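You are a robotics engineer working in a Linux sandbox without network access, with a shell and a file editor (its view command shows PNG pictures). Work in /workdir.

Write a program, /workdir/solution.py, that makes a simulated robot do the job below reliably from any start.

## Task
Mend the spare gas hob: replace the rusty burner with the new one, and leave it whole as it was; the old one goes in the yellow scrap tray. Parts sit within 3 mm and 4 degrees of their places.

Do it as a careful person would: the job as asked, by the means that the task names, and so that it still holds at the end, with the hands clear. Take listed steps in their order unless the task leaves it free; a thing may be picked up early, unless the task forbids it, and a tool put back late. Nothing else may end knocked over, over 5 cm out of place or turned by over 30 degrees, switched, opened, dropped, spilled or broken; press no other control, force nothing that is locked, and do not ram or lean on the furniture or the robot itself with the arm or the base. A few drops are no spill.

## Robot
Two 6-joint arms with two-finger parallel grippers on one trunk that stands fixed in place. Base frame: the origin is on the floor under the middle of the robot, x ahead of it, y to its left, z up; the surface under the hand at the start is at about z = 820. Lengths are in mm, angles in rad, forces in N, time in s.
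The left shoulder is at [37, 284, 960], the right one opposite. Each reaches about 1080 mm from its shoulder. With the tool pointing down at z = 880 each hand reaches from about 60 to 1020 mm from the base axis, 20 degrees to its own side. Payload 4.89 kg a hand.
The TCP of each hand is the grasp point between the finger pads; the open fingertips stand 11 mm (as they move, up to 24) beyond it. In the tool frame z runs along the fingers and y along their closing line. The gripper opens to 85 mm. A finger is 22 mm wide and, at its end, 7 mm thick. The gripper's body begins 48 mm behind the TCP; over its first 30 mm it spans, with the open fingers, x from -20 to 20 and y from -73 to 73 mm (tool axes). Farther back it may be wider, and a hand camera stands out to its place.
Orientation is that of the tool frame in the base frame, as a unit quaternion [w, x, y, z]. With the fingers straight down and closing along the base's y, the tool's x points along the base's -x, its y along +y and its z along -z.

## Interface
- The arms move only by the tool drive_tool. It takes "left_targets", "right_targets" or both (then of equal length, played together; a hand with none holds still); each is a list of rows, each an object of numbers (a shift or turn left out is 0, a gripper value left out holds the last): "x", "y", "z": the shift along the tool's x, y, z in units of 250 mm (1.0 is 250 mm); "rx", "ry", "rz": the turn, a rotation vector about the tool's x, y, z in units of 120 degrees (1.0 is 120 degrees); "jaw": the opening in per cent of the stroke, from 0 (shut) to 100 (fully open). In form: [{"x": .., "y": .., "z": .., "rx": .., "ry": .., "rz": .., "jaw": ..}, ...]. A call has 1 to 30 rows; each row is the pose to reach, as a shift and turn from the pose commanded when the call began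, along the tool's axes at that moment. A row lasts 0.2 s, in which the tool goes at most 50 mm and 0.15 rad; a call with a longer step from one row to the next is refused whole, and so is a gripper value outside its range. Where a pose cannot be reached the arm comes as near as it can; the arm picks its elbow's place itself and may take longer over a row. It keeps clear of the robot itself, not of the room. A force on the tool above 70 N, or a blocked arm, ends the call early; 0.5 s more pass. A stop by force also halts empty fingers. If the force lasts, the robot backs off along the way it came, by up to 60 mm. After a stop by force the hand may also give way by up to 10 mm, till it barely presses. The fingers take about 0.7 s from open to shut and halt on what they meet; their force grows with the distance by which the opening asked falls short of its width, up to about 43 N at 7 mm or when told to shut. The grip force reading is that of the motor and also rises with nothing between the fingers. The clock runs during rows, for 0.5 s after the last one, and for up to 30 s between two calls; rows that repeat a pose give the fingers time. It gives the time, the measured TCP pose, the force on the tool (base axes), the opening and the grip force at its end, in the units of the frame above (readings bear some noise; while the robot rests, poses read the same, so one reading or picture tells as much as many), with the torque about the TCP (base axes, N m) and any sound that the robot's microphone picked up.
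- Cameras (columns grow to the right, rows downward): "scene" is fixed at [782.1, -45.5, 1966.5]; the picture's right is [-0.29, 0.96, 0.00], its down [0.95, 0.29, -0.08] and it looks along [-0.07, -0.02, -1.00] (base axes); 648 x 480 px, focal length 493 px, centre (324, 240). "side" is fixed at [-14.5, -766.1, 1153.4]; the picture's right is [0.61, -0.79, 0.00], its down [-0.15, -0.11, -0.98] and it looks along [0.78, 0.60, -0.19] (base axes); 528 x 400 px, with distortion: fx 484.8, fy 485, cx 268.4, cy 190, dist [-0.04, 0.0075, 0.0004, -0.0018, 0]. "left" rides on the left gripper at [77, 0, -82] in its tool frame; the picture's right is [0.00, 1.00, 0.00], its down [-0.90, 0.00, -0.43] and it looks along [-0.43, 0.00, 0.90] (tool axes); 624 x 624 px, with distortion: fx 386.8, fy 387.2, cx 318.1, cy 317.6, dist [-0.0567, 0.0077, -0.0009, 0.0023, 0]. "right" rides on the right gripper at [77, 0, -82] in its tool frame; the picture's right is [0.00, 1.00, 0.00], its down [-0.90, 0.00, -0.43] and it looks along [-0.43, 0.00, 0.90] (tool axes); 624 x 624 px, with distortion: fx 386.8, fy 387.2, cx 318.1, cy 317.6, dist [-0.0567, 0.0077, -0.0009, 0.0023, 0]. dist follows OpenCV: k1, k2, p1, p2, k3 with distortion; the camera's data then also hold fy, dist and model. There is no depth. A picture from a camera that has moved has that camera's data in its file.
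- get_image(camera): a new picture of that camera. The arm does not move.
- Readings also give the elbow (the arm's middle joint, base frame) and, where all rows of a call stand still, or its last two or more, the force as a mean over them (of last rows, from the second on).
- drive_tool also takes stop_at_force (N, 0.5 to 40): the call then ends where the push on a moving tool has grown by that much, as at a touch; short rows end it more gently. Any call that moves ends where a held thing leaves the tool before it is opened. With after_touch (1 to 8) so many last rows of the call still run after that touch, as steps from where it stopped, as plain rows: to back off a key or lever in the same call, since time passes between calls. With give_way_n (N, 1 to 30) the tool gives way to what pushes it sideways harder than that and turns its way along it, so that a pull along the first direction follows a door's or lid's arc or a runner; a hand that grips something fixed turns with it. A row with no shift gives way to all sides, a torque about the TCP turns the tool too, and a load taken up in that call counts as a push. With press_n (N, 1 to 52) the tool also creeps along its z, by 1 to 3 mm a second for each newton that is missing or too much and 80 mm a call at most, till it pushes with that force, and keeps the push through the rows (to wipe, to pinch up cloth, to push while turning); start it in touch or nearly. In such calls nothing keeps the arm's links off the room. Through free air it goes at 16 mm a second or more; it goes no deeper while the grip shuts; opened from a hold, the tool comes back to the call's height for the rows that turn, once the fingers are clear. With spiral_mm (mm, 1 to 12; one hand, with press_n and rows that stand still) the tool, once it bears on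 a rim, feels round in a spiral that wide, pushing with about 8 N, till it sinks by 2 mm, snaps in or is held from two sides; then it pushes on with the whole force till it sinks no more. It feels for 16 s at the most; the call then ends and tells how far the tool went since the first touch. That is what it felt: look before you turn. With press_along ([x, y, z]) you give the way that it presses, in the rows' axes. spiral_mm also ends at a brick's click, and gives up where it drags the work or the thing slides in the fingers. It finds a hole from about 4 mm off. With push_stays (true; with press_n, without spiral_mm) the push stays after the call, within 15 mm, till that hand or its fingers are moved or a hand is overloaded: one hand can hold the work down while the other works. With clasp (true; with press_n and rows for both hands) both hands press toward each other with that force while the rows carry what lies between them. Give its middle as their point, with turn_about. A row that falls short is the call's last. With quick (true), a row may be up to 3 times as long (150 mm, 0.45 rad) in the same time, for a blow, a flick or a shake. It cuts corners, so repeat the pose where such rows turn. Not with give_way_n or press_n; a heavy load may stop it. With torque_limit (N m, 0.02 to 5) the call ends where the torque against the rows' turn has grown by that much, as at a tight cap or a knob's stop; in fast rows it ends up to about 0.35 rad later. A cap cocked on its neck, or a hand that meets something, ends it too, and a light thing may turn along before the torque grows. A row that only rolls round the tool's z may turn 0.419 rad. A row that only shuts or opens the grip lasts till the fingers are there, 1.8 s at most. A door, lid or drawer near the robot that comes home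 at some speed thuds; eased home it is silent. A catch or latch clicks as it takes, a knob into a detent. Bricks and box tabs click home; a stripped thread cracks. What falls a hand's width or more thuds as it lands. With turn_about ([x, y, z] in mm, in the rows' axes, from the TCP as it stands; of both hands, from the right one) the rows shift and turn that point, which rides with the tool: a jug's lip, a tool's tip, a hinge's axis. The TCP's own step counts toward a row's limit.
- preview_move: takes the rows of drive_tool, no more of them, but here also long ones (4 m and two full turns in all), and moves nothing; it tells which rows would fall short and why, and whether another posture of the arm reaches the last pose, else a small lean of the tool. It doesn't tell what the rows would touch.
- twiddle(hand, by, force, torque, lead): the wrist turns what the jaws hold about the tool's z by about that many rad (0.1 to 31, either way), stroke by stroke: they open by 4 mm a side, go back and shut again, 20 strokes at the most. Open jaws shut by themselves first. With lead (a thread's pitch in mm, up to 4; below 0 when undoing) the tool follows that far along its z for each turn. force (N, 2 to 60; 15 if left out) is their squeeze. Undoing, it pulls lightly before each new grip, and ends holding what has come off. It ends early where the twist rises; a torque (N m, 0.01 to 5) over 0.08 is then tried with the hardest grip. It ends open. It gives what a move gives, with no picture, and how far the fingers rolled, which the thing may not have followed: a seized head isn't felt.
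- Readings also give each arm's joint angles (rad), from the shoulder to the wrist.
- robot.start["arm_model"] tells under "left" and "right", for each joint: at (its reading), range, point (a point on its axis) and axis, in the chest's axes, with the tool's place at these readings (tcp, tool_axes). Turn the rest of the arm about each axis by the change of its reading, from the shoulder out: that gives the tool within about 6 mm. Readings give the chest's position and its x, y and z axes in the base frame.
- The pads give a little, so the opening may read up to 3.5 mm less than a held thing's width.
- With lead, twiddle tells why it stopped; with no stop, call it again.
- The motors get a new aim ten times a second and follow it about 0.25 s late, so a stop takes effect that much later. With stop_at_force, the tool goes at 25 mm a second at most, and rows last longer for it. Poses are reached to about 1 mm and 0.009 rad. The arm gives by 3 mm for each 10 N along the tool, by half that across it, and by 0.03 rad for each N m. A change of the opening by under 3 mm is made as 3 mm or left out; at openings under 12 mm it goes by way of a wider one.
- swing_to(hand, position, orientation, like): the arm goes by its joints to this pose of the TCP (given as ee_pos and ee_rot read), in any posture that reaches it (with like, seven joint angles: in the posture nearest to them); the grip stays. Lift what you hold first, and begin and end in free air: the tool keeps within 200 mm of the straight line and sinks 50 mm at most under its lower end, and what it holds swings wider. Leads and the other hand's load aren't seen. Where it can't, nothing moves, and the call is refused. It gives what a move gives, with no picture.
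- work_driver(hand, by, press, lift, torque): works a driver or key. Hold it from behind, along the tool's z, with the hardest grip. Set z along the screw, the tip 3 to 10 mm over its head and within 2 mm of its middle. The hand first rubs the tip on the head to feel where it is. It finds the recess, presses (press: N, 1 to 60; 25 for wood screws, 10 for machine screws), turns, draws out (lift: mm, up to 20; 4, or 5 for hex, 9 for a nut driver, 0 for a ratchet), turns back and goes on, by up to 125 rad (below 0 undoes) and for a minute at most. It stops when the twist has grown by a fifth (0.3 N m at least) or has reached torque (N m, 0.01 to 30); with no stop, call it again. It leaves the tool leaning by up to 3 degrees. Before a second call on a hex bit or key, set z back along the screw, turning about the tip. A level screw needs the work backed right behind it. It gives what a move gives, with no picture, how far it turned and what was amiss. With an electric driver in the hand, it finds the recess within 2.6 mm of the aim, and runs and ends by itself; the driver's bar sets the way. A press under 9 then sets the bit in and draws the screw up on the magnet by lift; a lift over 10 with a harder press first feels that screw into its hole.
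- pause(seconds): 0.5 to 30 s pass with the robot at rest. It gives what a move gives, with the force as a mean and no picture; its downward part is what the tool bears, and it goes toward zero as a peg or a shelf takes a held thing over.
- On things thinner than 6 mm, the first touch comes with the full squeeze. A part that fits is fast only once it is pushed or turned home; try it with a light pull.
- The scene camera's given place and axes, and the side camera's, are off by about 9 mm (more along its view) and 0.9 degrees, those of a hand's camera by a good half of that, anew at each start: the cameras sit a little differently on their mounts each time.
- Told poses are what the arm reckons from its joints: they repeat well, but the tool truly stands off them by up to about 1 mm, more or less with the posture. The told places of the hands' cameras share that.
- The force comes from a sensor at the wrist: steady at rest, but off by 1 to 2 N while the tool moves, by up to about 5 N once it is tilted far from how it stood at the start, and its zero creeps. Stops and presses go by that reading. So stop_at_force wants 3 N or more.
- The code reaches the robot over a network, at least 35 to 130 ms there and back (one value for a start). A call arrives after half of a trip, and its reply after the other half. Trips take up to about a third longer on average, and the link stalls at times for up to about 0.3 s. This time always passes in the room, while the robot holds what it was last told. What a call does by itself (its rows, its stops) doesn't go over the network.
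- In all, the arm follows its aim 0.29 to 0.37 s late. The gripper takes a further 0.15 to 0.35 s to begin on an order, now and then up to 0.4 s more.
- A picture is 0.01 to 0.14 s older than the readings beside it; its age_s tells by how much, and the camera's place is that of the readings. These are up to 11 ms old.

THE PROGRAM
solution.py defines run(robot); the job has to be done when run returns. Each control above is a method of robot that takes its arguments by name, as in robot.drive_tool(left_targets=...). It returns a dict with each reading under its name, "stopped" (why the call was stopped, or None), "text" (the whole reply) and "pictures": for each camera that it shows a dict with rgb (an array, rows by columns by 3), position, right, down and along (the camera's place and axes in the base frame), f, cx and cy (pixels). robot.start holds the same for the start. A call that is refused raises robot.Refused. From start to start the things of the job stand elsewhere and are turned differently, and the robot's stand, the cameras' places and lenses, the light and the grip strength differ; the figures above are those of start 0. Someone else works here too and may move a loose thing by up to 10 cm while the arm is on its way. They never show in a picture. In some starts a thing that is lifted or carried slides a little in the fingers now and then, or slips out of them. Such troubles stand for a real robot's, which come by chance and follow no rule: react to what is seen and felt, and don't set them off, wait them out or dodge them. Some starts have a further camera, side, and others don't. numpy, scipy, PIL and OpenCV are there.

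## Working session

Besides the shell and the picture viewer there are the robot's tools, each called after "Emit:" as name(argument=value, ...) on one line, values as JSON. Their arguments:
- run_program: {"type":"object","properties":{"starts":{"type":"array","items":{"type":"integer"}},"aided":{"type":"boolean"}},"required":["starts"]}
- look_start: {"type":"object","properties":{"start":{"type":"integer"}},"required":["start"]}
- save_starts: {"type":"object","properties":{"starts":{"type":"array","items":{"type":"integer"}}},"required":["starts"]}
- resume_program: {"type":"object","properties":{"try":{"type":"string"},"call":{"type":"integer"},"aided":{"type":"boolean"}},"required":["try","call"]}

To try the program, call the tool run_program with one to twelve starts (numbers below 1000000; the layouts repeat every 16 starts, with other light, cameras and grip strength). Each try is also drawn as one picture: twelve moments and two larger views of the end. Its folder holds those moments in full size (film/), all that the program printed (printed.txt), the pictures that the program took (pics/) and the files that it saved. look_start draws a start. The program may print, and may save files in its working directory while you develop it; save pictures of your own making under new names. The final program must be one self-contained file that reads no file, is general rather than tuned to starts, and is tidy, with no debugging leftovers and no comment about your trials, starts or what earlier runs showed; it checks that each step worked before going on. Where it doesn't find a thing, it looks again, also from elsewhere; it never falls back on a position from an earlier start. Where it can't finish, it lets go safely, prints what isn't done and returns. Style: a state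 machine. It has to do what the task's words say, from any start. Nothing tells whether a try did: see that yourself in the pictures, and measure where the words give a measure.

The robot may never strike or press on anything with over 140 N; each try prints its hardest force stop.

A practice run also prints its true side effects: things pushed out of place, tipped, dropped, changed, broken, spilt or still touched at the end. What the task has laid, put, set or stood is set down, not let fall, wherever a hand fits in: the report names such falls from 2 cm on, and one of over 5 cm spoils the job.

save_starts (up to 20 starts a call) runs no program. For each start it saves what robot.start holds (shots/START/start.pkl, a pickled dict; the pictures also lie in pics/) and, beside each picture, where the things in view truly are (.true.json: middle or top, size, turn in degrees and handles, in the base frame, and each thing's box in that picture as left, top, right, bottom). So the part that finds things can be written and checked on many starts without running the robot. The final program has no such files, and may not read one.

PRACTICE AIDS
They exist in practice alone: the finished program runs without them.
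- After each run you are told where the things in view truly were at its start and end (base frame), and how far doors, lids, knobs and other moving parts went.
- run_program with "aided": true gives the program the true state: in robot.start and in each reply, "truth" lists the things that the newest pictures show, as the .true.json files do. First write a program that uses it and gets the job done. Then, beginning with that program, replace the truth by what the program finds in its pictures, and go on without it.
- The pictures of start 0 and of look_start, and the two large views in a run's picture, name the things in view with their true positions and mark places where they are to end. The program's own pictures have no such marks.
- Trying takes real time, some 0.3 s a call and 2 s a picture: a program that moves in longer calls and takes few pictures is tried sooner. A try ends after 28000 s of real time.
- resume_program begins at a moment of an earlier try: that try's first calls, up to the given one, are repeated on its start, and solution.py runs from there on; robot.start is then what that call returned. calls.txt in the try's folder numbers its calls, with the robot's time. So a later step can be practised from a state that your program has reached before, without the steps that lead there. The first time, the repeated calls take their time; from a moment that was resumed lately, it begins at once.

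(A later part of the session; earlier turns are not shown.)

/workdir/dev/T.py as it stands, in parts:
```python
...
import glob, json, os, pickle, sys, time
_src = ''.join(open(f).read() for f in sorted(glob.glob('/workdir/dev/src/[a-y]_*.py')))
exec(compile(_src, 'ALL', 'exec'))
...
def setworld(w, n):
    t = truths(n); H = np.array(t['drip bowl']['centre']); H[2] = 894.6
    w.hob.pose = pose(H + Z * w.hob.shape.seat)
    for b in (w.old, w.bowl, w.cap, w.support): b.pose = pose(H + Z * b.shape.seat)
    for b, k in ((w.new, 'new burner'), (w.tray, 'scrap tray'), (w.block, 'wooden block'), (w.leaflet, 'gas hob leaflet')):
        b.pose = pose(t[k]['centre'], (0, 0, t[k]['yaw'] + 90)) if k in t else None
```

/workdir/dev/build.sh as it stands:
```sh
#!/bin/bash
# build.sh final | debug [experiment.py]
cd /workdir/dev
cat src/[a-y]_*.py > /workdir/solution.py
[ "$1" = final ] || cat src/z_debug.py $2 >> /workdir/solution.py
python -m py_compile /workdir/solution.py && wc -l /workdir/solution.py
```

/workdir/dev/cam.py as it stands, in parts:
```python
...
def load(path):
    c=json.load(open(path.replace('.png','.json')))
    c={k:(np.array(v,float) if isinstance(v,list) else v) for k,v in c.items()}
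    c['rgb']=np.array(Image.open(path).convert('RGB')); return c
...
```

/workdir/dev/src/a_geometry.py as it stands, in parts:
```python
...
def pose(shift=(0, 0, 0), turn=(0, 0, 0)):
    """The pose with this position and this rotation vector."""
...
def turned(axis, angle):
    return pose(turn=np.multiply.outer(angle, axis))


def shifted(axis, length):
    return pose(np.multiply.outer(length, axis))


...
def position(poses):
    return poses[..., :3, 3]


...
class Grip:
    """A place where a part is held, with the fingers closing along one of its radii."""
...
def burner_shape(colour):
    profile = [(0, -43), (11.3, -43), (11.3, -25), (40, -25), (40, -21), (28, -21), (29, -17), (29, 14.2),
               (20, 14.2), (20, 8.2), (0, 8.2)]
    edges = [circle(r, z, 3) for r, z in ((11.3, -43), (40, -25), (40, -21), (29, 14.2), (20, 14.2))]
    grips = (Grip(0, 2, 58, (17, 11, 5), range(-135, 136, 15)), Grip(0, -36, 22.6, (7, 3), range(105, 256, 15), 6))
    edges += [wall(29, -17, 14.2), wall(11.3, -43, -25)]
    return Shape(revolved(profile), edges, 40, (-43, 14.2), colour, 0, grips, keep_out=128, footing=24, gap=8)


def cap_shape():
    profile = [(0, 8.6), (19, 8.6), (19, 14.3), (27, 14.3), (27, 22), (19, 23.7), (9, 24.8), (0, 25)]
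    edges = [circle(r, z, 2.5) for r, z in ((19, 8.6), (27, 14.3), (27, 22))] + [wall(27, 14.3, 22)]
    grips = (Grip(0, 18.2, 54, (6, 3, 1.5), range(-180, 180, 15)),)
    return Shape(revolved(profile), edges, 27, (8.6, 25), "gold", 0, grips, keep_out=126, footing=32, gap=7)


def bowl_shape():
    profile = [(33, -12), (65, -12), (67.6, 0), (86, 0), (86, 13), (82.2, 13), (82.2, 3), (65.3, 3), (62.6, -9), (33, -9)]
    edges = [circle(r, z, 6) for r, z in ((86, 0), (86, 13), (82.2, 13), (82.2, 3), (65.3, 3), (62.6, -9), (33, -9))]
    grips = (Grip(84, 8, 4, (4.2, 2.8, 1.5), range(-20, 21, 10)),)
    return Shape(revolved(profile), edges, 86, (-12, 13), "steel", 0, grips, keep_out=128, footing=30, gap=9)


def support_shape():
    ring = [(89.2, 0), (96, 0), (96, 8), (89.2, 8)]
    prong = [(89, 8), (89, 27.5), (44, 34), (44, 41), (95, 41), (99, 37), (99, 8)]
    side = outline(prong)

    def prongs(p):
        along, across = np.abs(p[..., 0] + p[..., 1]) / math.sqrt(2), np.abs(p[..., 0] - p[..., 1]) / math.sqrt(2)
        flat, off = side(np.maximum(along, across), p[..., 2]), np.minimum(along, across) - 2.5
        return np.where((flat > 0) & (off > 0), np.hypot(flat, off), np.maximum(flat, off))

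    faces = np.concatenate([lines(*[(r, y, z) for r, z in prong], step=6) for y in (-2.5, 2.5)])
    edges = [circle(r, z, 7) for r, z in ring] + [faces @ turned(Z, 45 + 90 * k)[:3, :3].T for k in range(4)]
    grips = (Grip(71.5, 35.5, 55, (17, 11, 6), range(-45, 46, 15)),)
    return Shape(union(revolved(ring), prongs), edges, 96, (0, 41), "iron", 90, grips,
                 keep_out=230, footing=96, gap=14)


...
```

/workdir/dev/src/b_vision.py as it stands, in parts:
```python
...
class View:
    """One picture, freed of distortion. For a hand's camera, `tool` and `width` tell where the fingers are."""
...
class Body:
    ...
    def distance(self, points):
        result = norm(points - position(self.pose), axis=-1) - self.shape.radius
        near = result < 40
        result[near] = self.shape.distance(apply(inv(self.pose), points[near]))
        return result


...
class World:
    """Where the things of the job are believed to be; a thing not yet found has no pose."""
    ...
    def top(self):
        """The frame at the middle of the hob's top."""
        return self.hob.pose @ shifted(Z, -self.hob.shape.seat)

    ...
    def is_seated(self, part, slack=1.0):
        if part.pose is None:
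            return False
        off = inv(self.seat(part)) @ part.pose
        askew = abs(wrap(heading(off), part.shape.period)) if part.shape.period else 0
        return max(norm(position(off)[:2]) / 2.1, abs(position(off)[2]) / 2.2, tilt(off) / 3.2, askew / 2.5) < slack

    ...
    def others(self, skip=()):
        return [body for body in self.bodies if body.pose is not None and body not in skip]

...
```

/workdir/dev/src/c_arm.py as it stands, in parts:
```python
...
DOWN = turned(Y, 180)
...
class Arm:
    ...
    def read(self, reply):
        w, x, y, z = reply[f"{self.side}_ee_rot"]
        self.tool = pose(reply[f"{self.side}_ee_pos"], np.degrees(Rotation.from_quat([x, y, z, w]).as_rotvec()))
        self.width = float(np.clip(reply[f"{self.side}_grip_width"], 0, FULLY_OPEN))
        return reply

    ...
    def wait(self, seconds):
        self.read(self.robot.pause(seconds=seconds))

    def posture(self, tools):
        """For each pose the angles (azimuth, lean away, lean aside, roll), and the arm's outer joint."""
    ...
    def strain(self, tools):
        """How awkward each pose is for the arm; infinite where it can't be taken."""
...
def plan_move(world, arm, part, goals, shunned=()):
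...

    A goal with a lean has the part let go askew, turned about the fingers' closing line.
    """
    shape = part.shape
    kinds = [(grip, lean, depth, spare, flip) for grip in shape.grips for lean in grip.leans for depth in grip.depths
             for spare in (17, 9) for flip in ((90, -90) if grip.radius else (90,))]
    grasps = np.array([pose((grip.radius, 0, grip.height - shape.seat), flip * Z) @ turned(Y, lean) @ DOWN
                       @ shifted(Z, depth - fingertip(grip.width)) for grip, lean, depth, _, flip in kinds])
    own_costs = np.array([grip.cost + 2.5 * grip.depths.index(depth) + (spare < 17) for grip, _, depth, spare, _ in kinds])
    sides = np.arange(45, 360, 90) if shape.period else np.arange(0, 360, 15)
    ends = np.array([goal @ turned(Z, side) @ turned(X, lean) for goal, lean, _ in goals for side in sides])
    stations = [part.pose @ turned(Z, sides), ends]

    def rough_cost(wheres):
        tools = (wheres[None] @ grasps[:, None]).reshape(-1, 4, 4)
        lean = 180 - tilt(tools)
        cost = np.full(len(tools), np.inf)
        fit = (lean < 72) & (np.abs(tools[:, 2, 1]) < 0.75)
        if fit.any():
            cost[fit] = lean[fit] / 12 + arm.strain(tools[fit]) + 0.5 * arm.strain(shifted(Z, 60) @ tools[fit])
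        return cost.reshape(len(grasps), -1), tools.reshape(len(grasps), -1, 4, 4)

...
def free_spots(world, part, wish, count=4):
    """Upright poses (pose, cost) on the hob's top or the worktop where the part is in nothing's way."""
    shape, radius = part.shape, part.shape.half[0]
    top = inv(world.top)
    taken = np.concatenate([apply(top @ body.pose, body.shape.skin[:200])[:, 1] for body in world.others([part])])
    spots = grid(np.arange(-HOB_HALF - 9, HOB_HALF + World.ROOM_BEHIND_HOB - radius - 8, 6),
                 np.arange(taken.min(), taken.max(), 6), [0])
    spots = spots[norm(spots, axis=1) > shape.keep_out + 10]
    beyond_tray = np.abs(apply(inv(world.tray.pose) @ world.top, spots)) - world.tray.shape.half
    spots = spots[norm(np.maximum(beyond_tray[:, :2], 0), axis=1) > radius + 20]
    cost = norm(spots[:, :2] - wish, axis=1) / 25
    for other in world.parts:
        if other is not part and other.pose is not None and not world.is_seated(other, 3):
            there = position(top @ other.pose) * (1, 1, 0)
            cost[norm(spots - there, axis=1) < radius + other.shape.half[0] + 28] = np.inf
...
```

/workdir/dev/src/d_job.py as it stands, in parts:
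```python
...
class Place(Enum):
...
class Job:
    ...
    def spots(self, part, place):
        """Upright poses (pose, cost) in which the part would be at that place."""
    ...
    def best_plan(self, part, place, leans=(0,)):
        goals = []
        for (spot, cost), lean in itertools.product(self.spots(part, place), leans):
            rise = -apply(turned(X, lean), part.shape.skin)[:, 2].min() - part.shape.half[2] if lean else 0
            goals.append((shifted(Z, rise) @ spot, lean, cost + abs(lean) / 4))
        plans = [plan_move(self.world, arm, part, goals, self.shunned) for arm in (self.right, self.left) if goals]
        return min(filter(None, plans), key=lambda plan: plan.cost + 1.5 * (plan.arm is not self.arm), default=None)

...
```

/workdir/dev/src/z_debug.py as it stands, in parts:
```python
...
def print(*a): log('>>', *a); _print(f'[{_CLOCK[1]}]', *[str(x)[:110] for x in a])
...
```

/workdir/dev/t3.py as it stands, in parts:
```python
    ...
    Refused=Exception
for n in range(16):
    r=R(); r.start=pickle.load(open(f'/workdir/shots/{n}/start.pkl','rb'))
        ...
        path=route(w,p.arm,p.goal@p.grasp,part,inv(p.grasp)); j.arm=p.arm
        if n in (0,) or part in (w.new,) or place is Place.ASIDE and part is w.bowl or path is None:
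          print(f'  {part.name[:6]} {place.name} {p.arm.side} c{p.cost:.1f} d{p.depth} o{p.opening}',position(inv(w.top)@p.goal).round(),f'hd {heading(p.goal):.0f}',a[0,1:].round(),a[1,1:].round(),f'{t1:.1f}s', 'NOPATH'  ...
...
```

```bash
cd /workdir/dev; sed -i 's/near = result < 40/near = result < 100/' src/b_vision.py; time python t3.py
```

```text
== 0 [801. -50.] new [ 84.  298.  -46.6]
  pan su ASIDE right c1.9 d17 o64 [-138. -509.  -54.] hd 0 [ 0.  0. 23.] [ 0.  0. 68.] 0.3s (56, 40, 1.2)
  flame  ASIDE right c2.9 d3 o71 [-102. -101.    8.] hd 0 [ 0. -0. -2.] [0. 0. 3.] 1.6s (16, 23, 0.1)
  drip b ASIDE right c3.7 d4.2 o25 [-102.   97.   12.] hd 0 [0. 0. 4.] [ 0. -0. -5.] 0.8s (16, 25, 0.2)
  rusty  TRAY right c0.7 d17 o75 [-110. -310.  -42.] hd 0 [  0.  -0. -32.] [ 0. -0. -8.] 0.0s (35, 10, 0.8)
  new bu SEAT left c0.8 d17 o75 [  0.   0. -14.] hd -165 [ 0. -0. -1.] [0. 0. 9.] 0.2s (33, 17, 0.8)
  drip b SEAT left c3.7 d4.2 o25 [0. 0. 0.] hd 0 [ 0. -0. -2.] [0. 0. 3.] 0.8s (16, 25, 0.2)
  flame  SEAT right c2.8 d3 o71 [ 0.  0. 17.] hd 0 [0. 0. 3.] [ 0. -0. -2.] 1.7s (16, 23, 0.1)
  pan su SEAT right c1.0 d17 o72 [ 0.  0. 20.] hd 0 [  0.  -0. -13.] [  0.  -0. -60.] 0.0s (56, 40, 1.1)
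== 1 [ 801. -150.] new [-161.   206.   -46.6]
  drip b ASIDE right c11.5 d4.2 o25 [ 12. 243. -62.] hd 45 [ 0. -0. -1.] [ 0.  0. 30.] 0.9s (23, 25, 0.5)
  new bu SEAT right c0.6 d17 o75 [  0.   0. -14.] hd 30 [ 0.  0. 33.] [  0.  -0. -10.] 0.0s (28, 10, 0.6)
== 2 [ 901. -150.] new [-160.   202.   -46.6]
  NO PLAN flame cap
== 3 [801. -50.] new [-28.  233.  -40.6]
  drip b ASIDE right c6.0 d4.2 o25 [-108.   96.   12.] hd 0 [0. 0. 4.] [ 0. -0. -5.] 0.7s (16, 25, 0.3)
  new bu SEAT left c1.2 d17 o75 [  0.   0. -14.] hd 0 [ 0.  0. 25.] [0. 0. 9.] 0.1s (27, 16, 0.9)
== 4 [801. -50.] new [-11.  223.  -46.6]
  drip b ASIDE right c5.4 d4.2 o25 [-108.   96.   12.] hd 0 [0. 0. 4.] [ 0. -0. -5.] 0.7s (16, 25, 0.3)
  new bu SEAT left c1.0 d17 o75 [  0.   0. -14.] hd 165 [ 0.  0. 11.] [ 0. -0. -6.] 0.1s (26, 10, 0.7)
== 5 [ 851. -150.] new [-72.  345.  -40.6]
  drip b ASIDE right c6.7 d4.2 o25 [-108.   96.   12.] hd 0 [ 0. -0. -4.] [  0.  -0. -12.] 0.8s (16, 25, 0.3)
  new bu SEAT right c3.4 d17 o75 [  0.   0. -14.] hd -75 [15.  0.  1.] [ 13.  -7. -26.] 0.0s (38, 17, 1.1)
== 6 [801. -50.] new [ 67.  235.  -46.6]
  drip b ASIDE right c3.7 d4.2 o25 [-102.  103.   12.] hd 0 [0. 0. 4.] [ 0. -0. -6.] 0.8s (16, 25, 0.3)
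  new bu SEAT left c0.8 d17 o75 [  0.   0. -14.] hd -45 [0. 0. 0.] [0. 0. 9.] 0.1s (26, 16, 0.7)
== 7 [801. -50.] new [-65.  218.  -40.6]
  NO PLAN drip bowl
== 8 [801. -50.] new [-16.  225.  -46.6]
  drip b ASIDE right c5.6 d4.2 o25 [-108.   96.   12.] hd 0 [0. 0. 4.] [ 0. -0. -5.] 0.7s (16, 25, 0.3)
  new bu SEAT left c1.1 d17 o75 [  0.   0. -14.] hd 60 [ 0.  0. 21.] [ 0. -0. -6.] 0.1s (26, 14, 1.1)
== 9 [ 851. -100.] new [-57.  277.  -40.6]
  drip b ASIDE right c6.8 d4.2 o25 [-108.   96.   12.] hd 0 [ 0.  0. 11.] [0. 0. 2.] 0.7s (16, 25, 0.3)
  new bu SEAT right c3.5 d17 o75 [  0.   0. -14.] hd -45 [15.  1.  5.] [ 13.  -7. -29.] 0.0s (31, 17, 1.0)
== 10 [801. -50.] new [  6.  230.  -46.6]
  drip b ASIDE right c4.7 d4.2 o25 [-108.  102.   12.] hd 0 [0. 0. 4.] [ 0. -0. -6.] 0.7s (16, 25, 0.3)
  new bu SEAT left c0.8 d17 o75 [  0.   0. -14.] hd -90 [ 0. -0. -1.] [0. 0. 9.] 0.1s (26, 10, 0.7)
== 11 [801. -50.] new [ 28.  250.  -46.6]
  drip b ASIDE right c4.0 d4.2 o25 [-108.  104.   12.] hd 0 [0. 0. 4.] [ 0. -0. -6.] 0.7s (17, 25, 0.3)
  new bu SEAT left c0.9 d17 o75 [  0.   0. -14.] hd -30 [0. 0. 6.] [0. 0. 9.] 0.1s (28, 10, 0.7)
== 12 [ 801. -150.] new [120.  232.  -46.6]
  drip b ASIDE right c3.6 d4.2 o25 [-102.  102.   12.] hd 0 [ 0. -0. -1.] [  0.  -0. -11.] 0.9s (16, 25, 0.3)
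  new bu SEAT left c2.7 d17 o75 [  0.   0. -14.] hd -30 [15. -0. -1.] [15. -0. -1.] 0.0s (28, 10, 0.7)
== 13 [801. -50.] new [  6.  200.  -40.6]
  drip b ASIDE right c4.7 d4.2 o25 [-108.   95.   12.] hd 0 [0. 0. 4.] [ 0. -0. -5.] 0.8s (16, 25, 0.3)
  new bu SEAT left c2.0 d17 o75 [  0.   0. -14.] hd -75 [ 0.  0. 74.] [0. 0. 9.] 0.2s (24, 10, 0.7)
== 14 [801. -50.] new [ 54.  265.  -46.6]
  drip b ASIDE right c3.7 d4.2 o25 [-102.  102.   12.] hd 0 [0. 0. 4.] [ 0. -0. -6.] 0.8s (16, 25, 0.3)
  new bu SEAT left c0.8 d17 o75 [  0.   0. -14.] hd -120 [0. 0. 0.] [0. 0. 9.] 0.3s (30, 10, 0.7)
== 15 [ 851. -100.] new [ 63.  287.  -46.6]
  drip b ASIDE right c3.7 d4.2 o25 [-102.  102.   12.] hd 0 [ 0.  0. 11.] [0. 0. 2.] 0.7s (16, 25, 0.3)
  new bu SEAT left c3.4 d17 o75 [  0.   0. -14.] hd -75 [15.  1.  5.] [15. -1. -5.] 0.1s (32, 10, 0.6)
real	2m26.227s
user	2m25.971s
sys	0m0.568s
```

```bash
cd /workdir/dev; cat > t4.py <<'EOF'
from T import *
class R: 
    Refused=Exception
def setup(n):
    r=R(); r.start=pickle.load(open(f'/workdir/shots/{n}/start.pkl','rb'))
    j=Job(r); w=j.world; setworld(w,n)
    if w.tray.pose is None: w.tray.pose=w.top@pose((-110,-310,-74.6+15))
    if w.leaflet.pose is None: w.leaflet.pose=w.top@pose((70,-390,-74.6+132.5))
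    return j,w
if __name__=='__main__':
    j,w=setup(7)
    for part in (w.support,w.cap):
        p=j.best_plan(part,Place.ASIDE); part.pose=p.goal; print(position(inv(w.top)@p.goal))
    sp=j.spots(w.bowl,Place.ASIDE); print([(position(inv(w.top)@s),c) for s,c in sp])
    print([(b.name,position(inv(w.top)@b.pose)) for b in w.others()])
    j,w=setup(2)
    for arm in (j.right,j.left):
      for z in (935,995,1050):
        for lean in (0,5,10,15):
            t=pose((901,-150,z))@turned(Y,-lean)@DOWN
            angles, joint = arm.posture(t[None]); print(arm.side,z,lean,angles.round(), np.sqrt(np.maximum(((joint - arm.base) ** 2).sum(-1) - arm.OFFSET ** 2, 0)))
    print(arm.base)
EOF
python t4.py
```

```text
[-138.   -507.54  -54.1 ]
[-102.    -99.54    8.2 ]
[]
[('gas hob', array([  0. ,   0. , -37.3])), ('scrap tray', array([-110. , -310. ,  -59.6])), ('leaflet', array([  82. , -385. ,   58.4])), ('rusty burner', array([  0. ,   0. , -14.4])), ('new burner', array([-65. , 218. , -40.6])), ('drip bowl', array([0. , 0. , 0.5])), ('flame cap', array([-102.  ,  -99.54,    8.2 ])), ('pan support', array([-138.  , -507.54,  -54.1 ]))]
right 935 0 [[ 9.  0. -0. -9.]] [802.87]
right 935 5 [[ 9.  5. -1. -9.]] [781.1]
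right 935 10 [[10. 10. -2. -9.]] [759.8]
right 935 15 [[10. 15. -3. -9.]] [739.17]
right 995 0 [[ 9.  0. -0. -9.]] [821.13]
right 995 5 [[ 9.  5. -1. -9.]] [799.15]
right 995 10 [[10. 10. -2. -9.]] [777.48]
right 995 15 [[10. 15. -3. -9.]] [756.3]
right 1050 0 [[ 9.  0. -0. -9.]] [841.29]
right 1050 5 [[ 9.  5. -1. -9.]] [819.22]
right 1050 10 [[10. 10. -2. -9.]] [797.31]
right 1050 15 [[10. 15. -3. -9.]] [775.75]
left 935 0 [[-27.   0.   0.  27.]] [932.7]
left 935 5 [[-27.   4.   2.  27.]] [913.92]
left 935 10 [[-28.   9.   5.  27.]] [895.61]
left 935 15 [[-28.  13.   7.  27.]] [877.96]
left 995 0 [[-27.   0.   0.  27.]] [948.47]
left 995 5 [[-27.   4.   2.  27.]] [929.44]
left 995 10 [[-28.   9.   5.  27.]] [910.76]
left 995 15 [[-28.  13.   7.  27.]] [892.6]
left 1050 0 [[-27.   0.   0.  27.]] [965.98]
left 1050 5 [[-27.   4.   2.  27.]] [946.8]
left 1050 10 [[-28.   9.   5.  27.]] [927.85]
left 1050 15 [[-28.  13.   7.  27.]] [909.29]
[ 60.1 420.1 959.9]
```

```bash
cd /workdir/dev; python - <<'EOF'
import re
def sub(f,a,b):
    s=open(f).read(); assert s.count(a)==1,(a,s.count(a)); open(f,'w').write(s.replace(a,b))
sub('src/a_geometry.py','Grip(0, 2, 58, (17, 11, 5), range(-135, 136, 15))','Grip(0, 2, 58, (17, 11, 5), range(-135, 136, 5))')
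sub('src/a_geometry.py','Grip(0, 18.2, 54, (6, 3, 1.5), range(-180, 180, 15))','Grip(0, 18.2, 54, (6, 3, 2.2, 1.2), range(-180, 180, 5))')
sub('src/a_geometry.py','range(-20, 21, 10)','range(-20, 21, 5)')
sub('src/a_geometry.py','range(-45, 46, 15)','range(-45, 46, 5)')
sub('src/c_arm.py','grip.cost + 2.5 * grip.depths.index(depth) + (spare < 17)','grip.cost + 7 * (1 - depth / grip.depths[0]) + (spare < 17)')
sub('src/c_arm.py','0.5 * arm.strain(shifted(Z, 60) @ tools[fit])','0.5 * arm.strain(shifted(Z, 50) @ tools[fit])')
sub('src/c_arm.py','''HOB_HALF + World.ROOM_BEHIND_HOB - radius - 8, 6),
                 np.arange(taken.min(), taken.max(), 6), [0])''','''HOB_HALF + World.ROOM_BEHIND_HOB - radius - 11, 4),
                 np.arange(taken.min() - 100, taken.max() + 100, 4), [0])''')
EOF
sed -i 's/if n in (0,) or part in/if n in (2,) or part in/; s/^for n in range(16)/for n in (1,2,5,7,9,13,15)/' t3.py; time python t3.py
```

```text
== 1 [ 801. -150.] new [-161.   206.   -46.6]
  drip b ASIDE right c11.4 d4.2 o25 [  6. 239. -62.] hd 30 [ 0. -0. -1.] [ 0.  0. 14.] 1.8s (32, 25, 0.5)
  new bu SEAT right c0.6 d17 o75 [  0.   0. -14.] hd 30 [ 0.  0. 33.] [  0.  -0. -10.] 0.1s (28, 10, 0.5)
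== 2 [ 901. -150.] new [-160.   202.   -46.6]
  pan su ASIDE right c2.1 d17 o64 [-138. -508.  -54.] hd 0 [ 0.  0. 32.] [ 0.  0. 72.] 0.2s (58, 41, 1.0)
  flame  ASIDE right c6.1 d2.2 o71 [-102. -100.    8.] hd -15 [5. 1. 6.] [ 5. -0. -3.] 2.1s (16, 23, 0.1)
  drip b ASIDE right c17.4 d1.5 o25 [  6. 240. -62.] hd 75 [10.  0.  0.] [ 4.  9. 67.] 1.6s NOPATH
  rusty  TRAY right c1.0 d17 o75 [-110. -310.  -42.] hd -30 [5. 1. 6.] [ 5. -0. -1.] 0.0s (34, 10, 0.8)
  new bu SEAT right c1.6 d17 o75 [  0.   0. -14.] hd 120 [ 0.  0. 34.] [ 0. -0. -9.] 0.1s (27, 10, 0.6)
  drip b SEAT right c10.1 d1.5 o25 [0. 0. 0.] hd 0 [ 4.  9. 67.] [10.  0.  0.] 0.6s (24, 25, 0.5)
  flame  SEAT right c5.9 d2.2 o71 [ 0.  0. 17.] hd 0 [ 5. -0. -3.] [5. 1. 6.] 2.9s (16, 23, 0.1)
  pan su SEAT right c2.0 d17 o64 [ 0.  0. 20.] hd 90 [  0.  -0. -21.] [ 0.  0. 32.] 0.1s (57, 41, 1.2)
== 5 [ 851. -150.] new [-72.  345.  -40.6]
  drip b ASIDE right c6.6 d4.2 o25 [-110.   95.   12.] hd 0 [ 0. -0. -0.] [ 0. -0. -9.] 1.3s (16, 25, 0.3)
  new bu SEAT right c3.4 d17 o75 [  0.   0. -14.] hd -75 [15.  0.  1.] [ 13.  -7. -26.] 0.1s (38, 17, 0.9)
== 7 [801. -50.] new [-65.  218.  -40.6]
  drip b ASIDE left c12.3 d4.2 o25 [ 86. 111.  12.] hd 30 [0. 0. 3.] [ 0.  0. 25.] 1.7s (13, 25, 0.1)
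  new bu SEAT right c1.2 d17 o75 [  0.   0. -14.] hd -30 [5. 1. 9.] [ 5. -0. -2.] 0.1s (26, 10, 0.5)
== 9 [ 851. -100.] new [-57.  277.  -40.6]
  drip b ASIDE right c6.7 d4.2 o25 [-110.   96.   12.] hd 0 [ 0.  0. 11.] [0. 0. 2.] 1.5s (16, 25, 0.3)
  new bu SEAT right c3.5 d17 o75 [  0.   0. -14.] hd -45 [15.  1.  5.] [ 13.  -7. -29.] 0.1s (31, 17, 1.1)
== 13 [801. -50.] new [  6.  200.  -40.6]
  drip b ASIDE right c4.6 d4.2 o25 [-110.   96.   12.] hd 0 [0. 0. 4.] [ 0. -0. -5.] 1.3s (16, 25, 0.3)
  new bu SEAT left c2.0 d17 o75 [  0.   0. -14.] hd -75 [ 0.  0. 74.] [0. 0. 9.] 0.4s (24, 10, 0.7)
== 15 [ 851. -100.] new [ 63.  287.  -46.6]
  drip b ASIDE right c3.7 d4.2 o25 [-102.   99.   12.] hd 0 [ 0.  0. 11.] [0. 0. 2.] 1.3s (16, 25, 0.3)
  new bu SEAT left c3.4 d17 o75 [  0.   0. -14.] hd -75 [15.  1.  5.] [15. -1. -5.] 0.4s (32, 10, 0.6)
real	1m45.119s
user	1m45.072s
sys	0m0.308s
```

```bash
cd /workdir/dev; cat > sub.py <<'EOF'
def sub(f,a,b):
    f='/workdir/dev/src/'+{'a':'a_geometry.py','b':'b_vision.py','c':'c_arm.py','d':'d_job.py','z':'z_debug.py'}[f]
    s=open(f).read(); assert s.count(a)==1,(a,s.count(a)); open(f,'w').write(s.replace(a,b))
EOF
python - <<'EOF'
from sub import sub
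sub('d','''        tray = position(inv(world.top) @ world.tray.pose)
        away = np.sign(tray[1])
        wishes = {world.support: (-138, tray[1] + 200 * away), world.bowl: (-100, -100 * away), world.cap: (-102, 102 * away)}
        return free_spots(world, part, wishes.get(part, position(inv(world.top) @ part.pose)[:2]))
''','''        tray, new, own = (position(inv(world.top) @ body.pose)[:2] for body in (world.tray, world.new, part))
        corner = np.array([-101, -101 * np.sign(tray[1])])
        if not world.is_seated(world.new, 3) and norm(new - corner) < 150:
            corner *= (1, -1)
        wishes = {world.support: (-138, tray[1] + 200 * np.sign(tray[1])), world.bowl: corner, world.cap: corner * (1, -1)}
        return free_spots(world, part, wishes.get(part, own))
''')
EOF
sed -i 's/^for n in (1,2,5,7,9,13,15)/for n in (1,2,7,13)/; s/if n in (2,) or part in/if n in (2,7) or part in/' t3.py; time python t3.py; ./build.sh debug
```

```text
== 1 [ 801. -150.] new [-161.   206.   -46.6]
  drip b ASIDE right c7.9 d4.2 o25 [-110.  -93.   12.] hd 0 [ 0. -0. -1.] [0. 0. 4.] 1.6s (16, 25, 0.3)
  new bu SEAT right c0.6 d17 o75 [  0.   0. -14.] hd 30 [ 0.  0. 33.] [  0.  -0. -10.] 0.1s (29, 10, 0.7)
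== 2 [ 901. -150.] new [-160.   202.   -46.6]
  pan su ASIDE right c2.1 d17 o64 [-138. -508.  -54.] hd 0 [ 0.  0. 32.] [ 0.  0. 72.] 0.3s (58, 41, 1.2)
  flame  ASIDE right c9.0 d2.2 o71 [-110.   80.    8.] hd 0 [5. 1. 6.] [ 5. -0. -1.] 2.4s (15, 23, 0.1)
  drip b ASIDE right c8.3 d4.2 o25 [-110.  -92.   12.] hd 0 [ 0. -0. -4.] [0. 0. 3.] 0.8s (16, 25, 0.4)
  rusty  TRAY right c1.0 d17 o75 [-110. -310.  -42.] hd -30 [5. 1. 6.] [ 5. -0. -1.] 0.0s (36, 27, 1.4)
  new bu SEAT right c1.6 d17 o75 [  0.   0. -14.] hd 120 [ 0.  0. 34.] [ 0. -0. -9.] 0.7s (27, 23, 0.9)
  drip b SEAT right c3.7 d4.2 o25 [0. 0. 0.] hd 0 [0. 0. 3.] [ 0. -0. -4.] 1.0s (16, 25, 0.4)
  flame  SEAT right c5.9 d2.2 o71 [ 0.  0. 17.] hd 0 [ 5. -0. -1.] [5. 1. 6.] 4.1s (15, 23, 0.1)
  pan su SEAT right c2.0 d17 o64 [ 0.  0. 20.] hd 90 [  0.  -0. -21.] [ 0.  0. 32.] 0.1s (57, 41, 1.4)
== 7 [801. -50.] new [-65.  218.  -40.6]
  pan su ASIDE right c1.8 d17 o64 [-138. -510.  -54.] hd 0 [ 0.  0. 23.] [ 0.  0. 68.] 0.2s (58, 41, 1.1)
  flame  ASIDE right c3.9 d3 o71 [-102.  102.    8.] hd 0 [ 0. -0. -2.] [  0.  -0. -12.] 1.2s (16, 23, 0.1)
  drip b ASIDE right c8.1 d4.2 o25 [-110.  -94.   12.] hd 0 [0. 0. 4.] [ 0.  0. 10.] 1.3s (16, 25, 0.4)
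  rusty  TRAY right c0.1 d17 o75 [-110. -310.  -42.] hd -15 [ 0. -0. -2.] [0. 0. 7.] 0.1s (36, 31, 1.3)
  new bu SEAT right c1.2 d17 o75 [  0.   0. -14.] hd -30 [5. 1. 9.] [ 5. -0. -2.] 0.1s (24, 10, 0.5)
  drip b SEAT right c3.6 d4.2 o25 [0. 0. 0.] hd 0 [ 0. -0. -4.] [ 0. -0. -8.] 1.6s (16, 25, 0.4)
  flame  SEAT right c3.8 d3 o71 [ 0.  0. 17.] hd -15 [0. 0. 3.] [ 0. -0. -2.] 1.2s (16, 23, 0.1)
  pan su SEAT right c0.9 d17 o72 [ 0.  0. 20.] hd 0 [  0.  -0. -13.] [  0.  -0. -60.] 0.0s (58, 41, 1.2)
== 13 [801. -50.] new [  6.  200.  -40.6]
  drip b ASIDE right c8.1 d4.2 o25 [-110.  -92.   12.] hd 0 [0. 0. 4.] [ 0.  0. 10.] 1.5s (16, 25, 0.4)
  new bu SEAT left c2.0 d17 o75 [  0.   0. -14.] hd 75 [  0.  -0. -61.] [ 0.  0. 24.] 0.2s (30, 10, 0.6)
1601 /workdir/solution.py
real	0m59.790s
user	0m59.844s
sys	0m0.164s
```

```bash
cd /workdir/dev; sed -i 's/norm(new - corner) < 150/norm(new - corner) < 138/' src/d_job.py; ./build.sh debug
```

```text
1601 /workdir/solution.py
```

Emit:
run_program(starts=[0], aided=true)

```text
start 0: the program ran to its end; ended at 6 s after 4 calls; force stops 0; side effects: none; picture: runs/010_start0/film.png
truly, at the start (base frame, mm): new burner middle [885.0, 248.0, 848.0], turned 116.0 degrees; drip bowl middle [801.0, -50.0, 895.0], turned -90.0 degrees; flame cap middle [801.0, -50.0, 911.0], turned -90.0 degrees; pan support middle [801.0, -50.0, 915.0], turned -90.0 degrees; rusty burner middle [801.0, -50.0, 880.0], turned -90.0 degrees; yellow scrap tray top [691.0, -360.0, 824.0], turned -90.0 degrees; wooden block middle [676.0, 260.0, 832.0], turned -90.0 degrees; scrap tray middle [691.0, -360.0, 835.0], turned -90.0 degrees; spare hob knob middle [652.0, -120.0, 860.0], turned to 0.0 degrees (shut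 0.0, open 90.0); gas hob leaflet middle [882.0, -424.0, 953.0], turned -92.0 degrees
truly, at the end (base frame, mm): new burner middle [885.0, 248.0, 848.0], turned 116.0 degrees; drip bowl middle [801.0, -50.0, 895.0], turned -90.0 degrees; flame cap middle [801.0, -50.0, 911.0], turned -90.0 degrees; pan support middle [801.0, -50.0, 915.0], turned -90.0 degrees; rusty burner middle [801.0, -50.0, 880.0], turned -90.0 degrees; yellow scrap tray top [691.0, -360.0, 824.0], turned -90.0 degrees; scrap tray middle [691.0, -360.0, 835.0], turned -90.0 degrees; wooden block middle [676.0, 260.0, 832.0], turned -90.0 degrees; spare hob knob middle [652.0, -120.0, 860.0], turned to 0.0 degrees (shut 0.0, open 90.0)
truly, parts that move: spare hob knob turns from 0 (shut) to 90 (open) degrees: 0 at the start, 0 to 0 on the way, 0 at the end
Traceback (most recent call last):
  File "solution.py", line 1598, in run
    else: job.run()
          ~~~~~~~^^
  File "solution.py", line 1096, in run
    state = getattr(self, state.name.lower())()
  File "solution.py", line 1565, in new
    r = old(self, *a, **k); after(self, r, *a, **k); return r
  File "solution.py", line 1310, in survey
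    view = self.overview()
  File "solution.py", line 1147, in overview
    return View(self.scene, self.robot.get_image(camera="scene")["pictures"]["scene"])
                            ~~~~~~~~~~~~~~~~~~~~^^^^^^^^^^^^^^^^
  File "solution.py", line 1553, in f
    return s.note(getattr(s.r, k)(**kw))
           ~~~~~~^^^^^^^^^^^^^^^^^^^^^^^
  File "solution.py", line 1549, in note
    _CLOCK[0] = o['clock']; return o
                ~^^^^^^^^^
KeyError: 'clock'

moves 0 cpu 0
```

```bash
cd /workdir/dev; grep -n "get_image" -A6 base.py aided_full.py | head -40; cat /workdir/runs/010_start0/calls.txt | cut -c1-200; cat /workdir/runs/005_start0/pics/051_right.json | head -c 900
```

```text
base.py:51:    def pic(s): return s.r.get_image(camera=s.side)['pictures'][s.side]
base.py-52-    def show(s, tag=''):
base.py-53-        print(tag, s.side, 'pos', s.pos.round(1), 'err', (s.pos-s.cp).round(1), np.degrees(Rot.from_matrix(s.rot@s.cr.T).as_rotvec()).round(2), 'F', s.force, 'M', s.moment, 'w', s.width, 'gf', s.o[s.side+'_gripper_force'], 'stop', (s.o['stopped'] or '')[8:70], 't', s.o['clock'])
base.py-54-
base.py-55-def stretch(side, p, R):
base.py-56-    base = np.array([60.0, 420.0 if side == 'left' else -420.0, 960.0])
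base.py-57-    W = np.array(p) - 242.1 * R[:, 2] - base
--
base.py:76:    T = truth(robot.get_image(camera='scene'))
base.py-77-    for n, t in T.items():
base.py-78-        if not names or any(k in n for k in names): print('   T', n, t.get('centre'), t.get('yaw'), t.get('tilt'), t.get('foot_top_z'))
base.py-79-    return T
base.py-80-def tip(w): return 10.7 + math.sqrt(57.15**2 - (w / 2 - 4.9)**2) - 43.04
base.py-81-def pol(r, a): return np.array([r * math.cos(math.radians(a)), r * math.sin(math.radians(a)), 0])
base.py-82-def Z(p, z): return np.array([p[0], p[1], z], float)
--
aided_full.py:51:    def pic(s): return s.r.get_image(camera=s.side)['pictures'][s.side]
aided_full.py-52-    def show(s, tag=''):
aided_full.py-53-        print(tag, s.side, 'pos', s.pos.round(1), 'err', (s.pos-s.cp).round(1), np.degrees(Rot.from_matrix(s.rot@s.cr.T).as_rotvec()).round(2), 'F', s.force, 'M', s.moment, 'w', s.width, 'gf', s.o[s.side+'_gripper_force'], 'stop', (s.o['stopped'] or '')[8:70], 't', s.o['clock'])
aided_full.py-54-
aided_full.py-55-def stretch(side, p, R):
aided_full.py-56-    base = np.array([60.0, 420.0 if side == 'left' else -420.0, 960.0])
aided_full.py-57-    W = np.array(p) - 242.1 * R[:, 2] - base
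--
aided_full.py:76:    T = truth(robot.get_image(camera='scene'))
aided_full.py-77-    for n, t in T.items():
aided_full.py-78-        if not names or any(k in n for k in names): print('   T', n, t.get('centre'), t.get('yaw'), t.get('tilt'), t.get('foot_top_z'))
aided_full.py-79-    return T
aided_full.py-80-def tip(w): return 10.7 + math.sqrt(57.15**2 - (w / 2 - 4.9)**2) - 43.04
aided_full.py-81-def pol(r, a): return np.array([r * math.cos(math.radians(a)), r * math.sin(math.radians(a)), 0])
aided_full.py-82-def Z(p, z): return np.array([p[0], p[1], z], float)
--
aided_full.py:93:    def tr(name): return truth(robot.get_image(camera='scene')).get(name)
aided_full.py-94-    last = {n: t.get('centre') for n, t in T0.items()}
aided_full.py-95-    def where(A, name):
aided_full.py:96:        t = truth(robot.get_image(camera=A.side)).get(name) or tr(name)
aided_full.py-97-        if np.linalg.norm(np.array(t['centre']) - last[name]) > 8: print('MOVED', name, last[name], t['centre'])
aided_full.py-98-        return np.array(t['centre'])
aided_full.py-99-    def rel(A, name):
aided_full.py:100:        t = truth(robot.get_image(camera=A.side)).get(name) or tr(name)
1 2.3 s drive_tool
2 3.6 s drive_tool
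3 5.9 s drive_tool
4 6.0 s get_image
{"position": [650.6, 8.9, 1034.2], "right": [-0.7068, 0.7074, -0.0021], "down": [0.6379, 0.6388, 0.4302], "along": [0.3056, 0.3027, -0.9028], "f": 386.8, "cx": 318.1, "cy": 317.6, "fy": 387.2, "dist": [-0.0567, 0.0077, -0.0009, 0.0023, 0], "model": "radial", "age_s": 0.026}
```

```bash
cd /workdir/dev; cat > /workdir/solution.py <<'EOF'
def run(robot):
    o = robot.get_image(camera="right"); print({k: (v if k != 'pictures' and k != 'truth' else '..') for k, v in o.items()})
    o = robot.pause(seconds=0.5); print(list(o))
EOF
```

```text
(no output)
```

Emit:
resume_program(try="010_start0", call=3)

```text
start 0: the program ran to its end; ended at 7 s after 2 calls; force stops 0; side effects: none; picture: runs/011_start0/film.png
truly, at the start (base frame, mm): new burner middle [885.0, 248.0, 848.0], turned 116.0 degrees; drip bowl middle [801.0, -50.0, 895.0], turned -90.0 degrees; flame cap middle [801.0, -50.0, 911.0], turned -90.0 degrees; pan support middle [801.0, -50.0, 915.0], turned -90.0 degrees; rusty burner middle [801.0, -50.0, 880.0], turned -90.0 degrees; yellow scrap tray top [691.0, -360.0, 824.0], turned -90.0 degrees; wooden block middle [676.0, 260.0, 832.0], turned -90.0 degrees; scrap tray middle [691.0, -360.0, 835.0], turned -90.0 degrees; spare hob knob middle [652.0, -120.0, 860.0], turned to 0.0 degrees (shut 0.0, open 90.0); gas hob leaflet middle [882.0, -424.0, 953.0], turned -92.0 degrees
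truly, at the end (base frame, mm): new burner middle [885.0, 248.0, 848.0], turned 116.0 degrees; drip bowl middle [801.0, -50.0, 895.0], turned -90.0 degrees; flame cap middle [801.0, -50.0, 911.0], turned -90.0 degrees; pan support middle [801.0, -50.0, 915.0], turned -90.0 degrees; rusty burner middle [801.0, -50.0, 880.0], turned -90.0 degrees; yellow scrap tray top [691.0, -360.0, 824.0], turned -90.0 degrees; scrap tray middle [691.0, -360.0, 835.0], turned -90.0 degrees; wooden block middle [676.0, 260.0, 832.0], turned -90.0 degrees; spare hob knob middle [652.0, -120.0, 860.0], turned to 0.0 degrees (shut 0.0, open 90.0)
truly, parts that move: spare hob knob turns from 0 (shut) to 90 (open) degrees: 0 at the start, 0 to 0 on the way, 0 at the end
{'stopped': None, 'text': 'taken', 'taken': '', 'pictures': '..'}
['stopped', 'text', 'clock', 'left_ee_pos', 'left_ee_rot', 'left_force', 'left_mean force', 'left_moment', 'left_grip_width', 'left_gripper_force', 'left_joint angles', 'left_elbow', 'right_ee_pos', 'right_ee_rot', 'right_force', 'right_mean force', 'right_moment', 'right_grip_width', 'right_gripper_force', 'right_joint angles', 'right_elbow', 'chest position', 'chest axes', 'pictures']
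```

```bash
cd /workdir/dev; python - <<'EOF'
from sub import sub
sub('c','''        reply = self.read(self.robot.get_image(camera=self.side))
        return View(self.camera, reply["pictures"][self.side], self.tool, self.width)''','''        self.wait(0.5)
        return View(self.camera, self.robot.get_image(camera=self.side)["pictures"][self.side], self.tool, self.width)''')
sub('z',"_CLOCK[0] = o['clock']","_CLOCK[0] = o.get('clock', _CLOCK[0])")
EOF
./build.sh debug
```

```text
1601 /workdir/solution.py
```

Emit:
run_program(starts=[0], aided=true)

```text
start 0: the program ran to its end; ended at 644 s after 406 calls; force stops 0; side effects: none; picture: runs/012_start0/film.png
truly, at the start (base frame, mm): new burner middle [885.0, 248.0, 848.0], turned 116.0 degrees; drip bowl middle [801.0, -50.0, 895.0], turned -90.0 degrees; flame cap middle [801.0, -50.0, 911.0], turned -90.0 degrees; pan support middle [801.0, -50.0, 915.0], turned -90.0 degrees; rusty burner middle [801.0, -50.0, 880.0], turned -90.0 degrees; yellow scrap tray top [691.0, -360.0, 824.0], turned -90.0 degrees; wooden block middle [676.0, 260.0, 832.0], turned -90.0 degrees; scrap tray middle [691.0, -360.0, 835.0], turned -90.0 degrees; spare hob knob middle [652.0, -120.0, 860.0], turned to 0.0 degrees (shut 0.0, open 90.0); gas hob leaflet middle [882.0, -424.0, 953.0], turned -92.0 degrees
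truly, at the end (base frame, mm): new burner middle [801.0, -50.0, 880.0], turned 104.0 degrees; drip bowl middle [799.0, -50.0, 895.0], turned -83.0 degrees; flame cap middle [800.0, -50.0, 911.0], turned -96.0 degrees; pan support middle [801.0, -51.0, 915.0], turned -90.0 degrees; rusty burner middle [690.0, -360.0, 852.0], turned -90.0 degrees; yellow scrap tray top [691.0, -360.0, 824.0], turned -90.0 degrees; scrap tray middle [691.0, -360.0, 835.0], turned -90.0 degrees; wooden block middle [676.0, 260.0, 832.0], turned -90.0 degrees; spare hob knob middle [652.0, -120.0, 860.0], turned to 0.0 degrees (shut 0.0, open 90.0)
truly, parts that move: spare hob knob turns from 0 (shut) to 90 (open) degrees: 0 at the start, 0 to 0 on the way, 0 at the end; top left dish cupboard drawer slides from 0 (shut) to 308 (open) mm: 0 at the start, 0 to 0 on the way, 0 at the end; top right dish cupboard drawer slides from 0 (shut) to 308 (open) mm: 0 at the start, 0 to 0 on the way, 0 at the end; right dish cupboard door turns from 0 (shut) to 108 (open) degrees: 0 at the start, 0 to 0 on the way, 0 at the end
[99] carry: stopped in row 12 (right hand): the held thing left the tool; the commanded pose is now the measured on
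[154] carry: stopped in row 7 (right hand): the held thing left the tool; the commanded pose is now the measured one
[406] The hob is whole again with the new burner, and the rusty one is in the scrap tray.
moves 10 cpu 50
```

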